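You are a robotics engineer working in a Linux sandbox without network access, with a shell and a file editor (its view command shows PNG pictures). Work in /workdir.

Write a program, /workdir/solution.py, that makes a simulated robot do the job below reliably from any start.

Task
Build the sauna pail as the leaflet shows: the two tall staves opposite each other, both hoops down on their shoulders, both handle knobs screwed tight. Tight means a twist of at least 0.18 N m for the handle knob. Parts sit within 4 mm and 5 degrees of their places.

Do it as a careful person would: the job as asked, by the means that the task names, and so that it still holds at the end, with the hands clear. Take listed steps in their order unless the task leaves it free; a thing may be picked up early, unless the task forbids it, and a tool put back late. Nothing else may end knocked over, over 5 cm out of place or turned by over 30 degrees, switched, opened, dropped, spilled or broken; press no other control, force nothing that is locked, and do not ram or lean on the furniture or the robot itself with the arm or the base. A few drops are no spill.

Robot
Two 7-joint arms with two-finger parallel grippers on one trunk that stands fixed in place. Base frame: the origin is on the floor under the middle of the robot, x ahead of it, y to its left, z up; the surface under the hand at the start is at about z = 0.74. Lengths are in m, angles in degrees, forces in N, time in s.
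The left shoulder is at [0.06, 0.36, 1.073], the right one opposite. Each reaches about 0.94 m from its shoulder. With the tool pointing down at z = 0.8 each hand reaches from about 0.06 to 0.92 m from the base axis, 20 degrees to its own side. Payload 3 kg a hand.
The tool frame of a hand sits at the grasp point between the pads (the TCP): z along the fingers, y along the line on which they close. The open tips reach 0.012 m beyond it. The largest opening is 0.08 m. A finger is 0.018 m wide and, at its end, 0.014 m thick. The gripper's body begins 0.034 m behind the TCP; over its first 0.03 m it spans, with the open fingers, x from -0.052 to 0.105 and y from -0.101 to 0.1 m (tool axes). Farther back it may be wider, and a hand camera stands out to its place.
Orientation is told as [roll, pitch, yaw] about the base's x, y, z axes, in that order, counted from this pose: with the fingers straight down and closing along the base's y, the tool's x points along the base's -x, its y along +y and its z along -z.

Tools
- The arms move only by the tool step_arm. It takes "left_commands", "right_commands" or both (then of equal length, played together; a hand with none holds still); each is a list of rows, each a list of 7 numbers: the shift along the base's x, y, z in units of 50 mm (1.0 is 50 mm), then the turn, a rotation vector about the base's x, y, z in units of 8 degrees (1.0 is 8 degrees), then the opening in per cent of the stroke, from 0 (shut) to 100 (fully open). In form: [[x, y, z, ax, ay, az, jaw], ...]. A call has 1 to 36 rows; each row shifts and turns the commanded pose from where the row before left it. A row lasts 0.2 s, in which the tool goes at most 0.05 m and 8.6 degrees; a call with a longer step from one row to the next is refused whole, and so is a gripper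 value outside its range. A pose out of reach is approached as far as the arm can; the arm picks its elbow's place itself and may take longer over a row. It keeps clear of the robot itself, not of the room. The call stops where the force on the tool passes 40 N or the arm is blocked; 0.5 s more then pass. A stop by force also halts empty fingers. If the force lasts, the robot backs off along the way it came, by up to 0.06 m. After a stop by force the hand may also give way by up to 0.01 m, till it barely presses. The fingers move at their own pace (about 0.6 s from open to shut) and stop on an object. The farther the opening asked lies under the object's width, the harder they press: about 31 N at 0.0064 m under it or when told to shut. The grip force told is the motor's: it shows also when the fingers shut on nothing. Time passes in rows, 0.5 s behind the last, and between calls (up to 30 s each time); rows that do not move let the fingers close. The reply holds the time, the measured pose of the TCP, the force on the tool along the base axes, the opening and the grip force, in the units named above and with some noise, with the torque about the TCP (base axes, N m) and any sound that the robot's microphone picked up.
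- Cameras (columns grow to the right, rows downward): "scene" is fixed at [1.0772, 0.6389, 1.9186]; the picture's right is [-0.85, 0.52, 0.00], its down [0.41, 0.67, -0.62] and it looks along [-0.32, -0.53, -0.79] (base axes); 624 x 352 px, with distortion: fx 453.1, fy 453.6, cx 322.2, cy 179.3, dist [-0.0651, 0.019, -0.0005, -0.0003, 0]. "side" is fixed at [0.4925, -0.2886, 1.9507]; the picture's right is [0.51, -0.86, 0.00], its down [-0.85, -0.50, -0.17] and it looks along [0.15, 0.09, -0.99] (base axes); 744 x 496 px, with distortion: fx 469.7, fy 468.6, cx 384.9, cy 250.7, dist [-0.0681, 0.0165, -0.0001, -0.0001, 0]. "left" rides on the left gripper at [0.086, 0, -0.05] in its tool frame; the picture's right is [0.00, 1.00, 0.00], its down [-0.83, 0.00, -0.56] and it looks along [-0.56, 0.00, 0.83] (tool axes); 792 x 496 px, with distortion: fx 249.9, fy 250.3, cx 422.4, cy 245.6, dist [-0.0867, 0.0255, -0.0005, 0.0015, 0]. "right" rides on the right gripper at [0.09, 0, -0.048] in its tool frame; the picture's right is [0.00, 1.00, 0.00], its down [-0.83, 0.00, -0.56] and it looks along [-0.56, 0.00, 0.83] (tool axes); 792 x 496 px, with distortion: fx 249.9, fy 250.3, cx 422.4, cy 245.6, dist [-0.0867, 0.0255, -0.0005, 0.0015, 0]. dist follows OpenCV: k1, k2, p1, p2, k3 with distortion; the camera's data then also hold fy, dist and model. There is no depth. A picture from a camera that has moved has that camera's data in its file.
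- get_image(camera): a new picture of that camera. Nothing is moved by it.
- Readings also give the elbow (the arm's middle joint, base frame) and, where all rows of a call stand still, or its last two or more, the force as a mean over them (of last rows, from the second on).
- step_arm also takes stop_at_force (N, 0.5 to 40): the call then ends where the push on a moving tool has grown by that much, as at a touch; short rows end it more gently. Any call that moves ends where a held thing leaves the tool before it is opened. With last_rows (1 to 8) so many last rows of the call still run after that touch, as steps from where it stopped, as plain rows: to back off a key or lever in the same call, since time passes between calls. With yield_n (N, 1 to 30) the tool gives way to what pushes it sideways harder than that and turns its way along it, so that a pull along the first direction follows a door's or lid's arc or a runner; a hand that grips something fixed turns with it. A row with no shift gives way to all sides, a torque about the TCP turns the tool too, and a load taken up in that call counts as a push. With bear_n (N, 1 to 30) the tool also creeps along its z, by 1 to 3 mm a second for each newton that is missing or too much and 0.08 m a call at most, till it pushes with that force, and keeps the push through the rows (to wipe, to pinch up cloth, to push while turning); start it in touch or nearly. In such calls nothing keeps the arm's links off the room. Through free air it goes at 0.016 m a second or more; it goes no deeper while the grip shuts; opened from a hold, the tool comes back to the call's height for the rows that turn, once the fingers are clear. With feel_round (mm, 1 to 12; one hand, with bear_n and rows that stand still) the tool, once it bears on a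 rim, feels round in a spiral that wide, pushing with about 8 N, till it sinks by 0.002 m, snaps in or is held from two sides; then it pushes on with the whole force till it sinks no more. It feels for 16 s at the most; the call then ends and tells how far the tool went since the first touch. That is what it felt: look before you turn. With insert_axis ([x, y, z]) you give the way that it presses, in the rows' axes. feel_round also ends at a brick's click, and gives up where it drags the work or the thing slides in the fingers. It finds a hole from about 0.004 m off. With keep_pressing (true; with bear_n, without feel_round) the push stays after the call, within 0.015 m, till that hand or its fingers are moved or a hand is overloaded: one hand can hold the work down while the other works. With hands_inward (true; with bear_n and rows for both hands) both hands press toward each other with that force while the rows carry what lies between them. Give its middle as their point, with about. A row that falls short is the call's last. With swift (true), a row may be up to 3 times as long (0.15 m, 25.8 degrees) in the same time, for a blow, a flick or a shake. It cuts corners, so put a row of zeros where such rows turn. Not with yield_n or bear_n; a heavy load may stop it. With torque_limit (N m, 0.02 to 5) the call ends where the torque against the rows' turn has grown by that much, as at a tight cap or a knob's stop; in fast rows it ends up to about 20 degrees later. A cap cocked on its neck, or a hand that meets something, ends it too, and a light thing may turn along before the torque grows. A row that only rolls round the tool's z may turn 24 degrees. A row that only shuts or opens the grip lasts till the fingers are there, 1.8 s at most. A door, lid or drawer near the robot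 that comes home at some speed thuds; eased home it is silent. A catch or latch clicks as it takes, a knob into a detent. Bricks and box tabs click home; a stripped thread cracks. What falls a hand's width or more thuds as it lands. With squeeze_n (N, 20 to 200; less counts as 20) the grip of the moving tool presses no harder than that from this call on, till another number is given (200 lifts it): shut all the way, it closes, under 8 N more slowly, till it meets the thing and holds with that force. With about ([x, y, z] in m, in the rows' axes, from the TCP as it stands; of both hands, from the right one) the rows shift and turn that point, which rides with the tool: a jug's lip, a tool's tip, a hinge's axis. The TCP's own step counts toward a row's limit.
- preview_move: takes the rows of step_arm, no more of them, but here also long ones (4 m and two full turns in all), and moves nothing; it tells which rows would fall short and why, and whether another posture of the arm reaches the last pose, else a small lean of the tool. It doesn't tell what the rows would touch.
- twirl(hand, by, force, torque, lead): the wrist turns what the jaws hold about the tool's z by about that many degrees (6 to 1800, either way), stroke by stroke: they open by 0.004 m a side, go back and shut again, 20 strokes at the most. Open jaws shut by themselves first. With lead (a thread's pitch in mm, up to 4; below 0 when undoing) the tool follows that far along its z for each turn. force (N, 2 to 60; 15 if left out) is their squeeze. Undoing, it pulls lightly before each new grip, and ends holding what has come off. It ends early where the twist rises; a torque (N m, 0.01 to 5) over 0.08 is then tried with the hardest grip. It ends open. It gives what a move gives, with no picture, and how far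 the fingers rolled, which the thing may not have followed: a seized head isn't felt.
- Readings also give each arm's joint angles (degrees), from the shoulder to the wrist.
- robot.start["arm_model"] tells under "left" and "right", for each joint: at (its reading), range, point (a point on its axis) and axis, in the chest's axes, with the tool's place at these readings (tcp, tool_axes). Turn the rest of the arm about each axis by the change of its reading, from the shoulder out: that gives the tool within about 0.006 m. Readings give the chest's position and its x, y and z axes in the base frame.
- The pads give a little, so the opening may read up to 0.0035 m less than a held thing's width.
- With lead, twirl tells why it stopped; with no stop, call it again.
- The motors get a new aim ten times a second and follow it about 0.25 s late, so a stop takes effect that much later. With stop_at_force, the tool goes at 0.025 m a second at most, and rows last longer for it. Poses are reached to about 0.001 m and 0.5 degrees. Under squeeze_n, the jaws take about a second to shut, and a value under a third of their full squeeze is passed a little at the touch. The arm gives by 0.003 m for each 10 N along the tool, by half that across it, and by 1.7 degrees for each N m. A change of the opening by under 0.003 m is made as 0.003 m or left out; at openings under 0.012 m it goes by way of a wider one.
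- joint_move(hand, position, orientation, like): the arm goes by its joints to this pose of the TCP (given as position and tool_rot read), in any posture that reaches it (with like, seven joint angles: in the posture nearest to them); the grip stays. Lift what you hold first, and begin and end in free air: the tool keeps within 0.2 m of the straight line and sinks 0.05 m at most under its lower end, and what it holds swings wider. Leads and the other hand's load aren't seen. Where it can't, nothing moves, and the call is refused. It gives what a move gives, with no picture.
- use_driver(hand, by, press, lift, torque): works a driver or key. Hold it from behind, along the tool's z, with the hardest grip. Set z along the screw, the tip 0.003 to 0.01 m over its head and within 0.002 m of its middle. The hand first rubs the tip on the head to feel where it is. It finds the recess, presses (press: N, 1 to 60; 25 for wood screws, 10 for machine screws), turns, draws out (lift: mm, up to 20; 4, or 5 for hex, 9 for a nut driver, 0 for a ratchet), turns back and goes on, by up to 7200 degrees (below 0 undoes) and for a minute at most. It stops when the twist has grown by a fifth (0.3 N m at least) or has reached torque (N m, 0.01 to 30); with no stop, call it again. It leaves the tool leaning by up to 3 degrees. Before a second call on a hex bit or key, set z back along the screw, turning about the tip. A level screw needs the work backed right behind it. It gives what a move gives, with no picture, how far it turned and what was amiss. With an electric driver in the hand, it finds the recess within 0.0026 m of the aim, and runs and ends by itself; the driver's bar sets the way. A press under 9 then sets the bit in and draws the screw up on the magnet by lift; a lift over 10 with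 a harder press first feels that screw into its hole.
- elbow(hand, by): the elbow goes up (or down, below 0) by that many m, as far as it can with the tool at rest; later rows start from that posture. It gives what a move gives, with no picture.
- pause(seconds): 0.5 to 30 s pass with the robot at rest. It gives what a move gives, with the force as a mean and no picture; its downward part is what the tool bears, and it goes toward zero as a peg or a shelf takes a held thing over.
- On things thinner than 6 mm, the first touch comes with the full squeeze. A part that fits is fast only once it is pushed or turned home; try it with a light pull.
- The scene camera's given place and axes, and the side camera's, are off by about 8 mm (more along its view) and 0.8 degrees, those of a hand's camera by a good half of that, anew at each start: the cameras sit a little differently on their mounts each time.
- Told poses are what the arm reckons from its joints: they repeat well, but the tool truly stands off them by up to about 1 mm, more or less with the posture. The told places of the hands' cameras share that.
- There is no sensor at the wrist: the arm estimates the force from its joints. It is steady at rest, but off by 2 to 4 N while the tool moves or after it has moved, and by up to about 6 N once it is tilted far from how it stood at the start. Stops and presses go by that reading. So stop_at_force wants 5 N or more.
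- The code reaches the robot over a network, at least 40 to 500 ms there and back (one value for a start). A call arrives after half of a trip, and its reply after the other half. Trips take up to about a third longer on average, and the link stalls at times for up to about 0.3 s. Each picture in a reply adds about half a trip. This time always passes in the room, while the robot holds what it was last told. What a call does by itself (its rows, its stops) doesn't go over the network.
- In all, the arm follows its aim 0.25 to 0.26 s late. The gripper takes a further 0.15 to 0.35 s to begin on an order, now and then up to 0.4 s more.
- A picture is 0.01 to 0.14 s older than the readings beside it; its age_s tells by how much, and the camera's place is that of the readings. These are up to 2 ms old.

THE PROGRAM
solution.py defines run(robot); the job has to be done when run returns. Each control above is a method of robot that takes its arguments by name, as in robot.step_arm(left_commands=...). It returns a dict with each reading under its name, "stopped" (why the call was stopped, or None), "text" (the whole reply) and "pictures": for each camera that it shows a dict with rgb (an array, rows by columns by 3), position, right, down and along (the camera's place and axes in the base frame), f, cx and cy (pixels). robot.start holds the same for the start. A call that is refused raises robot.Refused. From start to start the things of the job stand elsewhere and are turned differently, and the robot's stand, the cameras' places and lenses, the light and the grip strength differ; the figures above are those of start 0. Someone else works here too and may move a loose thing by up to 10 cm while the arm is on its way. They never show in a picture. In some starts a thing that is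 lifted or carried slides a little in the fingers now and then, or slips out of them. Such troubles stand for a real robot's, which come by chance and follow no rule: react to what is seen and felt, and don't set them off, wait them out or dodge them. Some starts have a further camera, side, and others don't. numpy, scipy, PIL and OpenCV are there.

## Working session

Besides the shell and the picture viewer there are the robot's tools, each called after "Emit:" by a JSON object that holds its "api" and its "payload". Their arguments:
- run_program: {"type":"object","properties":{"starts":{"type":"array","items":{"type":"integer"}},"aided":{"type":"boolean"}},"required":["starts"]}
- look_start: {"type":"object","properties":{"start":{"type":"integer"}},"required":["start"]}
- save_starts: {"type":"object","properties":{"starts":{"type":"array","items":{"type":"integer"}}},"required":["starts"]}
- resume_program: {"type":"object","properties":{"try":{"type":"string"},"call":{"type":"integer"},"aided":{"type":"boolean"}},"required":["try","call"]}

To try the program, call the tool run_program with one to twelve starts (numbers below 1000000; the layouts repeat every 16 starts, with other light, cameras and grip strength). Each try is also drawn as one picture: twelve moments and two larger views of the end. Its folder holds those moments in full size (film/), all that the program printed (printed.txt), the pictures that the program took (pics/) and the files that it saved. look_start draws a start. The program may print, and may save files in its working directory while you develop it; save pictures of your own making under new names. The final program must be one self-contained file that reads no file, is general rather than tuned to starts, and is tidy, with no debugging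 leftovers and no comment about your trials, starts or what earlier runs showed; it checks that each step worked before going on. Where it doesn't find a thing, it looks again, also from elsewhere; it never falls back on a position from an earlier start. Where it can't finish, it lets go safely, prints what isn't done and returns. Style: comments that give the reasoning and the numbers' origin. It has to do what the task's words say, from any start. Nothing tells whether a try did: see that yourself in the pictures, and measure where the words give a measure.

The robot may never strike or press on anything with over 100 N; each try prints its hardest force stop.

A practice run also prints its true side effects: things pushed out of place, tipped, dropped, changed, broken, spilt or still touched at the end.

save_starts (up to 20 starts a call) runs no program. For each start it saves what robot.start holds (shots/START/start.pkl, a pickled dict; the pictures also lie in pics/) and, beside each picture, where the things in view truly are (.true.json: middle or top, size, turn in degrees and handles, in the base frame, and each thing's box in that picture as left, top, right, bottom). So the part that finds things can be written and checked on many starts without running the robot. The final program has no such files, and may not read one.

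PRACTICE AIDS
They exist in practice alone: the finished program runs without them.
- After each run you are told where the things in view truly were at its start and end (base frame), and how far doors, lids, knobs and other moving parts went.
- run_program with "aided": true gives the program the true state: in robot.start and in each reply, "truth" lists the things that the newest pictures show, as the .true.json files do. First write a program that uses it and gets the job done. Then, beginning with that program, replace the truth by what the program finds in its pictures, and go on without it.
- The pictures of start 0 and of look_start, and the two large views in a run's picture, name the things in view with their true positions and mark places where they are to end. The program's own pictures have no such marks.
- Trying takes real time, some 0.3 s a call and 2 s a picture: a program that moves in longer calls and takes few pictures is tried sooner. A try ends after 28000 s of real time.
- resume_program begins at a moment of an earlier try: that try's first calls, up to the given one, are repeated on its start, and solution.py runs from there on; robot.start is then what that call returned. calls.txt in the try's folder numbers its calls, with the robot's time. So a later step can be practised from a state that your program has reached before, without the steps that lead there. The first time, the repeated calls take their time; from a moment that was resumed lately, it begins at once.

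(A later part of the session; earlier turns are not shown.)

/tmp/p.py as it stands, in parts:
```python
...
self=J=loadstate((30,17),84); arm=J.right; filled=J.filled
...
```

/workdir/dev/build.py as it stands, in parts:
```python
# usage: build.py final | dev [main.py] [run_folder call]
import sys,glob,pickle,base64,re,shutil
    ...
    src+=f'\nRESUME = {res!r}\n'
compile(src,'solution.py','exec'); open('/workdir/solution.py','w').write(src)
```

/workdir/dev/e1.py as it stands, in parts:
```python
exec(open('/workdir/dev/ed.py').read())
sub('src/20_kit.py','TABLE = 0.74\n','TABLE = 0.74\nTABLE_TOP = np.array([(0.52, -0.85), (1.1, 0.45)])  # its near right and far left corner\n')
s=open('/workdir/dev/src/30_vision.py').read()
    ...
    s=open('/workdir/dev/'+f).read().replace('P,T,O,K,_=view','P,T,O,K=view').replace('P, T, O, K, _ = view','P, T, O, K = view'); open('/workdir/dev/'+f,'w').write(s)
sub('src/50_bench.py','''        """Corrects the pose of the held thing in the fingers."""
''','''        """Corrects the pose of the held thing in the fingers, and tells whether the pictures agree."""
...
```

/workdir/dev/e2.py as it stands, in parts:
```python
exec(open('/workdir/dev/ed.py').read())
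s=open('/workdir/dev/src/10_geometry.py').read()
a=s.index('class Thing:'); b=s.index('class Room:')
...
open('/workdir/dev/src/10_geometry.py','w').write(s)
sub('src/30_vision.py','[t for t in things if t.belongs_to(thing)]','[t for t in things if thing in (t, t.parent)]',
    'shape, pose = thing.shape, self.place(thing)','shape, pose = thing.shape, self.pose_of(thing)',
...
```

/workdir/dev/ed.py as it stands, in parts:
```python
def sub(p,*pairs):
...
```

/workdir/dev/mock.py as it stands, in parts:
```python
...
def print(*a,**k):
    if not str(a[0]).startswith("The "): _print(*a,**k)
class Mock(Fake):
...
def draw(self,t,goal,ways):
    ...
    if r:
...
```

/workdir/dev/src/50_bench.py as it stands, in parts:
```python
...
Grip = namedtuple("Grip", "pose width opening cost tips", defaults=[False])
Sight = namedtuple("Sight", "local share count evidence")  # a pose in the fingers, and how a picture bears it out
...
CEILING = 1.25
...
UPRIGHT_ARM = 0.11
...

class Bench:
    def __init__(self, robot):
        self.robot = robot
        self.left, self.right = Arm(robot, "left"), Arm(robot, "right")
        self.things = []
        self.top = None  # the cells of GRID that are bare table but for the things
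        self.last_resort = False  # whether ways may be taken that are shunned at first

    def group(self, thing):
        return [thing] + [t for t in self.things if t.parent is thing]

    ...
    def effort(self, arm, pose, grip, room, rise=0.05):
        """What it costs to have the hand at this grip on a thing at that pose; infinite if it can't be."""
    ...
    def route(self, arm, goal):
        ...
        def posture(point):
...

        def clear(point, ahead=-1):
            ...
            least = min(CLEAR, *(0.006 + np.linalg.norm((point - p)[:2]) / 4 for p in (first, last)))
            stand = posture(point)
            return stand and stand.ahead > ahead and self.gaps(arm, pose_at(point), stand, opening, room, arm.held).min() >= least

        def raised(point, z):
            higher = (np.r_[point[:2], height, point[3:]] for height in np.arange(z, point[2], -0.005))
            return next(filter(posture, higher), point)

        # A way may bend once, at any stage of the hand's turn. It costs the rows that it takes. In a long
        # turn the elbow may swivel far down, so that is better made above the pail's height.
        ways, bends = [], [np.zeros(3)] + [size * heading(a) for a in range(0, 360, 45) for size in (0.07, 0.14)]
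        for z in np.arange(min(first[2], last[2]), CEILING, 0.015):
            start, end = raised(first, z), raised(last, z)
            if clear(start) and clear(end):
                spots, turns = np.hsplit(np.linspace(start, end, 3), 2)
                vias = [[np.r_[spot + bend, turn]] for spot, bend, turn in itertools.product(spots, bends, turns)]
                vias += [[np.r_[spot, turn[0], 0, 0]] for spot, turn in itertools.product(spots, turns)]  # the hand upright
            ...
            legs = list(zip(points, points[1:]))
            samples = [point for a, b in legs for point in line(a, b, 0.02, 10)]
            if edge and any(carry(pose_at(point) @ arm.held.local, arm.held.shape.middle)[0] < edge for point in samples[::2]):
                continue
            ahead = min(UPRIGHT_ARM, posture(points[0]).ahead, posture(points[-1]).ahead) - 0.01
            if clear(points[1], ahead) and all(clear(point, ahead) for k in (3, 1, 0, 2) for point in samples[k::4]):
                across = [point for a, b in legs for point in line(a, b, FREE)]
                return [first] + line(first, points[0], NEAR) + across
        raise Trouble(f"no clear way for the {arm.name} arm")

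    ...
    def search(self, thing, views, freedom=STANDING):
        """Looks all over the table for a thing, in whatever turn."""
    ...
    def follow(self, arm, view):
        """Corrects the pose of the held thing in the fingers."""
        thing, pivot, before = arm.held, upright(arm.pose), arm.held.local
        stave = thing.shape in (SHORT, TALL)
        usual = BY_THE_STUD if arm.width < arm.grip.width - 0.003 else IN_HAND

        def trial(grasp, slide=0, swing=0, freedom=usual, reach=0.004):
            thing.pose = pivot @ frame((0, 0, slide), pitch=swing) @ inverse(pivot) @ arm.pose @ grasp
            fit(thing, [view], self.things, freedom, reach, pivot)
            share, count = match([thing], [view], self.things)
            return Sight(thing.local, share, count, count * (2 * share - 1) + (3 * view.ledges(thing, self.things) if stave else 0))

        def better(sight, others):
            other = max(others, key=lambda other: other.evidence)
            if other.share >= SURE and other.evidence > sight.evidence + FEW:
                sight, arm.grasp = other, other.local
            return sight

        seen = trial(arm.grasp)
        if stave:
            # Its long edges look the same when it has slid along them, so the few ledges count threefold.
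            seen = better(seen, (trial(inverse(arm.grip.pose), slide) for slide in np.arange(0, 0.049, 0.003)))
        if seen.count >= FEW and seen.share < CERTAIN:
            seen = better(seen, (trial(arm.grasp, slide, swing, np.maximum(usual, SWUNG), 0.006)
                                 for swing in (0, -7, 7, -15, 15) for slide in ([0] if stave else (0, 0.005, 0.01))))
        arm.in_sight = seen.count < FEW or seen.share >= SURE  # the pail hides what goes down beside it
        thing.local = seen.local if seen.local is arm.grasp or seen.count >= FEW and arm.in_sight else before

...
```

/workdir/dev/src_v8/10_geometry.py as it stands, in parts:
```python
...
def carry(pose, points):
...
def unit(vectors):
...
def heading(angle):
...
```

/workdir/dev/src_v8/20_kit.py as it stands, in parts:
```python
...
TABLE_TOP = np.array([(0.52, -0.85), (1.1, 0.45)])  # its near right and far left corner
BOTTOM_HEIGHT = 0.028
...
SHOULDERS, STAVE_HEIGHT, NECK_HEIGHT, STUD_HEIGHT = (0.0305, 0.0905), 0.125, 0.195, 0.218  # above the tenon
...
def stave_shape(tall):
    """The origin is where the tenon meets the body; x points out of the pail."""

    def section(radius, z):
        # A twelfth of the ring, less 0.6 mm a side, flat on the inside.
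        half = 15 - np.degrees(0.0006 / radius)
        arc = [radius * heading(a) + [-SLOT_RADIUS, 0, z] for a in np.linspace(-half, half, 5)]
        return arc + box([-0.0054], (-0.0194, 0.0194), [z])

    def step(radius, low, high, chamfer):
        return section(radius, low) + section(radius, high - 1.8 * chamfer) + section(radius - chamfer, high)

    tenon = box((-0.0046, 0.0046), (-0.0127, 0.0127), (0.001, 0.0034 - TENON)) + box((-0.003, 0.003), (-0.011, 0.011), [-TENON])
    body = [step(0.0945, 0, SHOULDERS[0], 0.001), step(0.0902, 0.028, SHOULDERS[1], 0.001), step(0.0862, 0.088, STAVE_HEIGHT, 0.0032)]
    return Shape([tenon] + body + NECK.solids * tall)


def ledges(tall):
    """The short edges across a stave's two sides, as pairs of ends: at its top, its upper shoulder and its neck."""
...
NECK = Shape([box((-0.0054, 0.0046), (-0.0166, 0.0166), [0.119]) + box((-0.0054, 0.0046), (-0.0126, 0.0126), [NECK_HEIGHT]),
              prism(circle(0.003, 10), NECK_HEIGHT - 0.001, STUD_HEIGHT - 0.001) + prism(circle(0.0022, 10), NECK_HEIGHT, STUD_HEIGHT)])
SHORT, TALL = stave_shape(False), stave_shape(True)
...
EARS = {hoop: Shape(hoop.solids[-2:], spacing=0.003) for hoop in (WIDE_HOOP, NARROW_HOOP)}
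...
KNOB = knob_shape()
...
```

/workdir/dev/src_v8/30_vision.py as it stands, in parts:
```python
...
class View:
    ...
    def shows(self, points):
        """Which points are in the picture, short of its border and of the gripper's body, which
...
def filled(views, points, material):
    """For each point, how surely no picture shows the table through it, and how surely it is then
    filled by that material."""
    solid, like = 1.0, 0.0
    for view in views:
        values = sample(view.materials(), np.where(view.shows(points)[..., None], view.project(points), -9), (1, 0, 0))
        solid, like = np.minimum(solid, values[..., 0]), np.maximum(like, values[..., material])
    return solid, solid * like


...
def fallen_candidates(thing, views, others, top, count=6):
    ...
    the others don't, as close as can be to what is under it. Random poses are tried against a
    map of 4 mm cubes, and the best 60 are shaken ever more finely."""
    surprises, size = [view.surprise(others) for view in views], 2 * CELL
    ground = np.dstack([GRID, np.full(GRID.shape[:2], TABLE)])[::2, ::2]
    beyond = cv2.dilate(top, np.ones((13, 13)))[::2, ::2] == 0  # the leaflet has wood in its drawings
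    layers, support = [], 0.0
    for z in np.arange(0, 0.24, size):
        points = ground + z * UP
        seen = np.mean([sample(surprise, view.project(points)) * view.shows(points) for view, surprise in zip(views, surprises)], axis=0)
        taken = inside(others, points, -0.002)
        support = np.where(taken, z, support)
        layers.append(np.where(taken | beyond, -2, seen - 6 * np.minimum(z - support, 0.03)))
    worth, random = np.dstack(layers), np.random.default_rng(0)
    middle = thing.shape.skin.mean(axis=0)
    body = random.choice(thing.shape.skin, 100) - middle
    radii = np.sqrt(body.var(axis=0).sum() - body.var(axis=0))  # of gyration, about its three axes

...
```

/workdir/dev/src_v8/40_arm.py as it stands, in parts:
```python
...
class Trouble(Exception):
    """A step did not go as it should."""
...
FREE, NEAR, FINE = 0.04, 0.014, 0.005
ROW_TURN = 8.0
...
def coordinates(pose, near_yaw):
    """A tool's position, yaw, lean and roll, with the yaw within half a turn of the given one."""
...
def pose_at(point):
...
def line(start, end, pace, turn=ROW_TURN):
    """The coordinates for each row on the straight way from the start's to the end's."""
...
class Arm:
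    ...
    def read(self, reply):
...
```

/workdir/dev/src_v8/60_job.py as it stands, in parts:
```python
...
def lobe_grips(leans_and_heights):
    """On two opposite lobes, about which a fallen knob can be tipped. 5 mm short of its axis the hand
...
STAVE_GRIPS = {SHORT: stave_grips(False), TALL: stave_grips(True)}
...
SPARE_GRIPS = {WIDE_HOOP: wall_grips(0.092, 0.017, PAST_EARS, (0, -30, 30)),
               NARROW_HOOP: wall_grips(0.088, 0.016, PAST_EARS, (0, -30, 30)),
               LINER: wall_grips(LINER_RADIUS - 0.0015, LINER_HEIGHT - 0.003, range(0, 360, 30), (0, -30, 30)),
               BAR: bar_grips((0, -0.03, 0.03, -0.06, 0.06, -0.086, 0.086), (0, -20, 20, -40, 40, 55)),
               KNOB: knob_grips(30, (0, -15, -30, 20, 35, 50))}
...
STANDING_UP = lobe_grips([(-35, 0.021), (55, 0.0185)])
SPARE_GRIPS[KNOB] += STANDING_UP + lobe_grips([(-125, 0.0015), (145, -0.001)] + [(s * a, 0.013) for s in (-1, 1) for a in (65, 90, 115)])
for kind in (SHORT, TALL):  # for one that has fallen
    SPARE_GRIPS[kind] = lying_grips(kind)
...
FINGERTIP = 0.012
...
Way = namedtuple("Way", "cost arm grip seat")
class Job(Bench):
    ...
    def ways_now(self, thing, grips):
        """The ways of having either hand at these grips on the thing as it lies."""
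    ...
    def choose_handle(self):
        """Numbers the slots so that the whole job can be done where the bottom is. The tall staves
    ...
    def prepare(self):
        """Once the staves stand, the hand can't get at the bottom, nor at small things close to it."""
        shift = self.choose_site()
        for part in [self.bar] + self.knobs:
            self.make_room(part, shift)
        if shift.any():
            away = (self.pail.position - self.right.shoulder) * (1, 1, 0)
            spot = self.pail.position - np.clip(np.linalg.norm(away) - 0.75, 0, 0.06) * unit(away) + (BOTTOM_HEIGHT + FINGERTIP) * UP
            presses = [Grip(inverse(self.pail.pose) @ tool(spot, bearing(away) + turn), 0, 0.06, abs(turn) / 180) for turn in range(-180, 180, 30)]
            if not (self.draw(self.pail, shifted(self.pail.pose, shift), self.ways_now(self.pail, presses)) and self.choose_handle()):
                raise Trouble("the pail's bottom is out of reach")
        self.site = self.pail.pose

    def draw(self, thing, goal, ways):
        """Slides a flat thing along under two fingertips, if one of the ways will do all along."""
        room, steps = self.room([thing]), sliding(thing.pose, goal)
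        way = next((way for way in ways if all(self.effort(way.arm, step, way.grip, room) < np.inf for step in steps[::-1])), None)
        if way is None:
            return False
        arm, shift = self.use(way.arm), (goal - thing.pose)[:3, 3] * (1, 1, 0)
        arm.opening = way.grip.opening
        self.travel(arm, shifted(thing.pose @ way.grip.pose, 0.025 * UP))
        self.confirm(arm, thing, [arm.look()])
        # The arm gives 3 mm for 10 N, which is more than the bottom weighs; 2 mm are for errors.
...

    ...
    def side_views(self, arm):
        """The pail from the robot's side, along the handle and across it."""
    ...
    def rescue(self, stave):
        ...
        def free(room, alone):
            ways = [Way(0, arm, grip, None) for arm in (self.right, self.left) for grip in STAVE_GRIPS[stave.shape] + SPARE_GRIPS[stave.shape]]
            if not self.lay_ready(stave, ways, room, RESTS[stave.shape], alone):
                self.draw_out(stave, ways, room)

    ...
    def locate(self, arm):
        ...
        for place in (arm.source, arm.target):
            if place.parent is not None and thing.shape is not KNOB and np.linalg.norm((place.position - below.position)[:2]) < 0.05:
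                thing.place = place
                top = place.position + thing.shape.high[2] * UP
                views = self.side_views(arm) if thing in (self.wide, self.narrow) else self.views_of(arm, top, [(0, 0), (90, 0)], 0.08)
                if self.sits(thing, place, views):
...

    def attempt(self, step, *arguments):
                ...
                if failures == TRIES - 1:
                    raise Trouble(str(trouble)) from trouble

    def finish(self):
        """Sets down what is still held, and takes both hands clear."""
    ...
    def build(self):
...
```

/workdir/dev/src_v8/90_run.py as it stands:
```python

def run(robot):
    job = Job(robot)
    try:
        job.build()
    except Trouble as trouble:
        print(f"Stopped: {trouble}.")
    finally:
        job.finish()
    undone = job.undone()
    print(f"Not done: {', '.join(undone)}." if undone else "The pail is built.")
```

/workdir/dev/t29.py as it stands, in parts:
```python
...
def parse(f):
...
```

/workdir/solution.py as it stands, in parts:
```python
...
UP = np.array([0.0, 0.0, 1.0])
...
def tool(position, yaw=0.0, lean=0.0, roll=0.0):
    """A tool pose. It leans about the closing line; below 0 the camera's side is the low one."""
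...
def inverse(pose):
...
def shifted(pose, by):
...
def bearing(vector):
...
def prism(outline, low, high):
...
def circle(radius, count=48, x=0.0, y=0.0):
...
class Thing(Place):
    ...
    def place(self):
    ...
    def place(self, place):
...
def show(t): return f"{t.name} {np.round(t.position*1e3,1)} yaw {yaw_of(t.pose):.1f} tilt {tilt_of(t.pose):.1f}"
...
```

```bash
cd /workdir/dev && cp src_v8/50_bench.py src/50_bench.py && cat > /tmp/e.py <<'EOF'
exec(open('/workdir/dev/ed.py').read())
s=open('src/50_bench.py').read()
a=s.index("        # A way may bend once, at any stage"); b=s.index('        raise Trouble(f"no clear way for the')
s=s[:a]+'''        def beyond_edge(point):
            return arm.held and carry(pose_at(point) @ arm.held.local, arm.held.shape.middle)[0] < TABLE_TOP[0, 0]

        # A way costs the rows that it takes. In a long turn the elbow may swivel far down, so that is
        # better made above the pail's height.
        ways = []
        for z in np.arange(min(first[2], last[2]), CEILING, 0.015):
            start, end = raised(first, z), raised(last, z)
            for via in detours(arm.shoulder, start, end) if clear(start) and clear(end) else []:
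                points = [start, *via, end]
                rows = np.linalg.norm(np.diff(points, axis=0) / np.repeat([FREE, ROW_TURN], 3), axis=1)
                low = abs(last[3] - first[3]) > 90 and z < 1.0
                ways.append(((start[2] + end[2]) / NEAR + rows.sum() + 3 * len(via) + 50 * low, points))
        ways.sort(key=lambda way: way[0])
        for inside_edge, (_, points) in itertools.product((True, False), ways):  # a load stays over the table if it can
            legs = list(zip(points, points[1:]))
            samples = [point for a, b in legs for point in line(a, b, 0.02, 10)]
            if inside_edge == any(map(beyond_edge, samples[::2])):
                continue
            ahead = min(UPRIGHT_ARM, posture(points[0]).ahead, posture(points[-1]).ahead) - 0.01
            if clear(points[1], ahead) and all(clear(point, ahead) for k in (3, 1, 0, 2) for point in samples[k::4]):
                return [first] + line(first, points[0], NEAR) + [point for a, b in legs for point in line(a, b, FREE)]
'''+s[b:]
s=s.replace('''

class Bench:''','''

def detours(shoulder, start, end):
    """The points that a way between two others may pass through, as lists of tool coordinates."""
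    spots, turns = np.hsplit(np.linspace(start, end, 3), 2)
    bends = [np.zeros(3)] + [size * heading(angle) for angle in range(0, 360, 45) for size in (0.07, 0.14)]
    yield []
    # It may bend once, at any stage of the hand's turn, or set the hand upright there.
    yield from ([np.r_[spot + bend, turn]] for spot, bend, turn in itertools.product(spots, bends, turns))
    yield from ([np.r_[spot, turn[0], 0, 0]] for spot, turn in itertools.product(spots, turns))
    # A long turn may have to be made upright or about the flange, where the arm reaches with the hand any way round.
    hub = shoulder + 0.6 * unit((spots[1] - shoulder) * (1, 1, 0))
    yield [np.r_[(hub + 0.2 * pose_at(point)[:3, 2])[:2], point[2:]] for point in np.linspace(start, end, 6)]
    yield from ([np.r_[spots[1] + bend, point[3], 0, 0] for point in (start, end)] for bend in bends)


class Bench:''',1)
open('src/50_bench.py','w').write(s)
EOF
python /tmp/e.py; cd /workdir; (OMP_NUM_THREADS=1 timeout 280 python dev/mock.py q 0 1 > /tmp/mockA.txt 2>&1 &); OMP_NUM_THREADS=1 timeout 280 python dev/mock.py q 6 12; sleep 10; cat /tmp/mockA.txt
```

```text
6 ok phi=53 t=797 cpu=58 sw=53  OUT {}
12 ok phi=33 t=820 cpu=37 sw=42  OUT {}
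0 ok phi=34 t=807 cpu=46 sw=33  OUT {}
```

```bash
cd /workdir/dev && cat /tmp/mockA.txt && cat > /tmp/e.py <<'EOF'
exec(open('/workdir/dev/ed.py').read())
import re
s=open('src/10_geometry.py').read()
open('src/10_geometry.py','w').write('''"""Builds the sauna pail in the leaflet's order: the two tall staves, five short ones on one side,
five on the other, the wide hoop, the narrow hoop, the liner, the handle bar and the two knobs.

The parts are found with the hands' cameras, by fitting models of them to the pictures. The same
models serve to plan the grips and to keep the arms clear. Each part is looked at before it is
taken, while it is carried and as it goes down; a step that goes wrong is tried again from what
the pictures then show. The right arm does the work, and the left one helps where only it reaches.
"""

'''+s)
for f in ('src/50_bench.py','src/60_job.py'):
    s=open(f).read(); print(f,re.findall(r'^ *say\(.*',s,flags=re.M))
s=open('build.py').read()
s=s.replace("compile(src,","else: src=re.sub(r'^ *say\\(.*\\n','',src,flags=re.M)\ncompile(src,")
open('build.py','w').write(s)
EOF
python /tmp/e.py; cd /workdir; python dev/build.py final; grep -n "say(\|print(" solution.py; python - <<'EOF'
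import ast,collections,re
src=open('/workdir/solution.py').read(); t=ast.parse(src)
defs=set()
for n in ast.walk(t):
    if isinstance(n,(ast.FunctionDef,ast.ClassDef)): defs.add(n.name)
    if isinstance(n,ast.Name) and isinstance(n.ctx,ast.Store): defs.add(n.id)
    if isinstance(n,ast.Attribute) and isinstance(n.ctx,ast.Store): defs.add(n.attr)
    if isinstance(n,ast.alias): defs.add((n.asname or n.name))
uses=collections.Counter([n.id for n in ast.walk(t) if isinstance(n,ast.Name) and isinstance(n.ctx,ast.Load)]+[n.attr for n in ast.walk(t) if isinstance(n,ast.Attribute) and isinstance(n.ctx,ast.Load)])
print('unused',[d for d in defs if not uses[d]])
for f in ast.walk(t):
    if isinstance(f,ast.FunctionDef):
        loads={n.id for n in ast.walk(f) if isinstance(n,ast.Name) and isinstance(n.ctx,ast.Load)}
        st={n.id for n in ast.walk(f) if isinstance(n,ast.Name) and isinstance(n.ctx,ast.Store)}|{a.arg for a in f.args.args}
        u=st-loads-{'_','self'}
        if u: print(f.name,u)
L=src.splitlines(); print(len(L),'lines; longest',max(map(len,L)),'over 130:',sum(len(l)>130 for l in L), 'over 120:',sum(len(l)>120 for l in L))
for i,l in enumerate(L):
    if len(l)>130: print(i+1,len(l),l.strip()[:70])
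print([l for l in L if re.search(r'#.*\b(trial|run|start \d|earlier|tried|test|showed)\b',l)])
EOF
```

```text
0 ok phi=34 t=807 cpu=46 sw=33  OUT {}
1 ok phi=41 t=782 cpu=61 sw=18  OUT {'wide hoop': [21, 14]}
src/50_bench.py ["            say('sits', thing.name, round(rise, 3), f'{share:.2f} n={count:.0f}', delta(seat.pose, thing.pose))", "                say('excess', thing.name, round(1e3 * thing.excess(seat), 1), 'of', round(1e3 * there[2]), delta(seat.pose, thing.pose))"]
src/60_job.py ["        say('shares', np.round(shares, 2))", "            say('knob touch', delta(seat.pose, knob.pose))", "        say('knob seen', round(share, 2), delta(seat.pose, knob.pose))", "            say('stroke', round(loaded - arm.twist, 2))"]
1925:        print(f"The {knob.name} has taken {twist:.2f} N m.")
2066:        print(f"Stopped: {trouble}.")
2070:    print(f"Not done: {', '.join(undone)}." if undone else "The pail is built.")
unused ['run', '_']
2070 lines; longest 147 over 130: 12 over 120: 35
319 134 body = [step(0.0945, 0, SHOULDERS[0], 0.001), step(0.0902, 0.028, SHOU
358 136 prism(circle(0.003, 10), NECK_HEIGHT - 0.001, STUD_HEIGHT - 0.001) + p
688 137 seen = np.mean([sample(surprise, view.project(points)) * view.shows(po
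1246 132 return Sight(thing.local, share, count, count * (2 * share - 1) + (3 *
1464 137 SPARE_GRIPS[KNOB] += STANDING_UP + lobe_grips([(-125, 0.0015), (145, -
1719 133 spot = self.pail.position - np.clip(np.linalg.norm(away) - 0.75, 0, 0.
1720 147 presses = [Grip(inverse(self.pail.pose) @ tool(spot, bearing(away) + t
1721 134 if not (self.draw(self.pail, shifted(self.pail.pose, shift), self.ways
1728 131 way = next((way for way in ways if all(self.effort(way.arm, step, way.
1963 143 ways = [Way(0, arm, grip, None) for arm in (self.right, self.left) for
1998 133 if place.parent is not None and thing.shape is not KNOB and np.linalg.
2001 135 views = self.side_views(arm) if thing in (self.wide, self.narrow) else
[]
```

```bash
cd /workdir/dev && cat > /tmp/e.py <<'EOF'
exec(open('/workdir/dev/ed.py').read())
sub('src/20_kit.py',
'''    body = [step(0.0945, 0, SHOULDERS[0], 0.001), step(0.0902, 0.028, SHOULDERS[1], 0.001), step(0.0862, 0.088, STAVE_HEIGHT, 0.0032)]
''','''    body = [step(0.0945, 0, SHOULDERS[0], 0.001), step(0.0902, 0.028, SHOULDERS[1], 0.001),
            step(0.0862, 0.088, STAVE_HEIGHT, 0.0032)]
''',
'''STUD_HEIGHT - 0.001) + prism(circle(0.0022''','''STUD_HEIGHT - 0.001)
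              + prism(circle(0.0022''')
sub('src/30_vision.py',
'''view.shows(points) for view, surprise in zip(views, surprises)], axis=0)''','''view.shows(points)
                        for view, surprise in zip(views, surprises)], axis=0)''')
sub('src/50_bench.py',
'''            return Sight(thing.local, share, count, count * (2 * share - 1) + (3 * view.ledges(thing, self.things) if stave else 0))
''','''            bonus = 3 * view.ledges(thing, self.things) if stave else 0
            return Sight(thing.local, share, count, count * (2 * share - 1) + bonus)
''','def trial(','def fitted(','seen = trial(','seen = fitted(','(trial(inverse','(fitted(inverse','(trial(arm.grasp, slide','(fitted(arm.grasp, slide')
sub('src/60_job.py',
'''(145, -0.001)] + [(s * a, 0.013) for s in (-1, 1) for a in (65, 90, 115)])
''','''(145, -0.001)])  # for one on its head
SPARE_GRIPS[KNOB] += lobe_grips([(side * lean, 0.013) for side in (-1, 1) for lean in (65, 90, 115)])  # on its side
''',
'''            spot = self.pail.position - np.clip(np.linalg.norm(away) - 0.75, 0, 0.06) * unit(away) + (BOTTOM_HEIGHT + FINGERTIP) * UP
            presses = [Grip(inverse(self.pail.pose) @ tool(spot, bearing(away) + turn), 0, 0.06, abs(turn) / 180) for turn in range(-180, 180, 30)]
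            if not (self.draw(self.pail, shifted(self.pail.pose, shift), self.ways_now(self.pail, presses)) and self.choose_handle()):
''','''            nearer = np.clip(np.linalg.norm(away) - 0.75, 0, 0.06)  # than the middle, if that is out of reach
            spot = self.pail.position - nearer * unit(away) + (BOTTOM_HEIGHT + FINGERTIP) * UP
            presses = [Grip(inverse(self.pail.pose) @ tool(spot, bearing(away) + turn), 0, 0.06, abs(turn) / 180)
                       for turn in range(-180, 180, 30)]
            drawn = self.draw(self.pail, shifted(self.pail.pose, shift), self.ways_now(self.pail, presses))
            if not (drawn and self.choose_handle()):
''',
'''        way = next((way for way in ways if all(self.effort(way.arm, step, way.grip, room) < np.inf for step in steps[::-1])), None)
''','''        good = (way for way in ways if all(self.effort(way.arm, step, way.grip, room) < np.inf for step in steps[::-1]))
        way = next(good, None)
''',
'''            ways = [Way(0, arm, grip, None) for arm in (self.right, self.left) for grip in STAVE_GRIPS[stave.shape] + SPARE_GRIPS[stave.shape]]
''','''            grips = STAVE_GRIPS[stave.shape] + SPARE_GRIPS[stave.shape]
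            ways = [Way(0, arm, grip, None) for arm in (self.right, self.left) for grip in grips]
''',
'''            if place.parent is not None and thing.shape is not KNOB and np.linalg.norm((place.position - below.position)[:2]) < 0.05:
''','''            near = np.linalg.norm((place.position - below.position)[:2]) < 0.05
            if near and place.parent is not None and thing.shape is not KNOB:
''',
'''self.side_views(arm) if thing in (self.wide, self.narrow) else self.views_of''','''self.side_views(arm) if thing.shape in EARS else self.views_of''',
'''                    raise Trouble(str(trouble)) from trouble
''','''                    raise
                print(f"Trying again, as {trouble}.")
''')
open('src/90_run.py','w').write('''

def run(robot):
    job = Job(robot)
    try:
        job.build()
    except Exception as error:  # whatever it is, the hands have to let go and come clear
        print(f"Stopped: {error}.")
    job.finish()
    undone = job.undone()
    print(f"Not done: {', '.join(undone)}." if undone else "The pail is built.")
''')
EOF
python /tmp/e.py; cd /workdir; sed -i 's/startswith("The ")/startswith(("The ","Trying"))/' dev/mock.py; python dev/build.py final; awk 'length>130' solution.py | wc -l; grep -n -B3 -A3 "lobe_grips(\[(-125" solution.py; OMP_NUM_THREADS=1 timeout 200 python dev/mock.py q 4 && cp -r dev/src dev/src_v9 && cp solution.py dev/solution_v9.py && (OMP_NUM_THREADS=1 timeout 2500 python dev/mock.py q 2 3 5 7 8 9 10 11 13 14 15 > /tmp/mockA.txt 2>&1 &)
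```

```text
0
1465-               KNOB: knob_grips(30, (0, -15, -30, 20, 35, 50))}
1466-# Over the table the hand can lean from -35 to 55 degrees: just enough to stand a knob up in one move.
1467-STANDING_UP = lobe_grips([(-35, 0.021), (55, 0.0185)])
1468:SPARE_GRIPS[KNOB] += STANDING_UP + lobe_grips([(-125, 0.0015), (145, -0.001)])  # for one on its head
1469-SPARE_GRIPS[KNOB] += lobe_grips([(side * lean, 0.013) for side in (-1, 1) for lean in (65, 90, 115)])  # on its side
1470-for kind in (SHORT, TALL):  # for one that has fallen
1471-    SPARE_GRIPS[kind] = lying_grips(kind)
4 ok phi=46 t=809 cpu=49 sw=24  OUT {}
```

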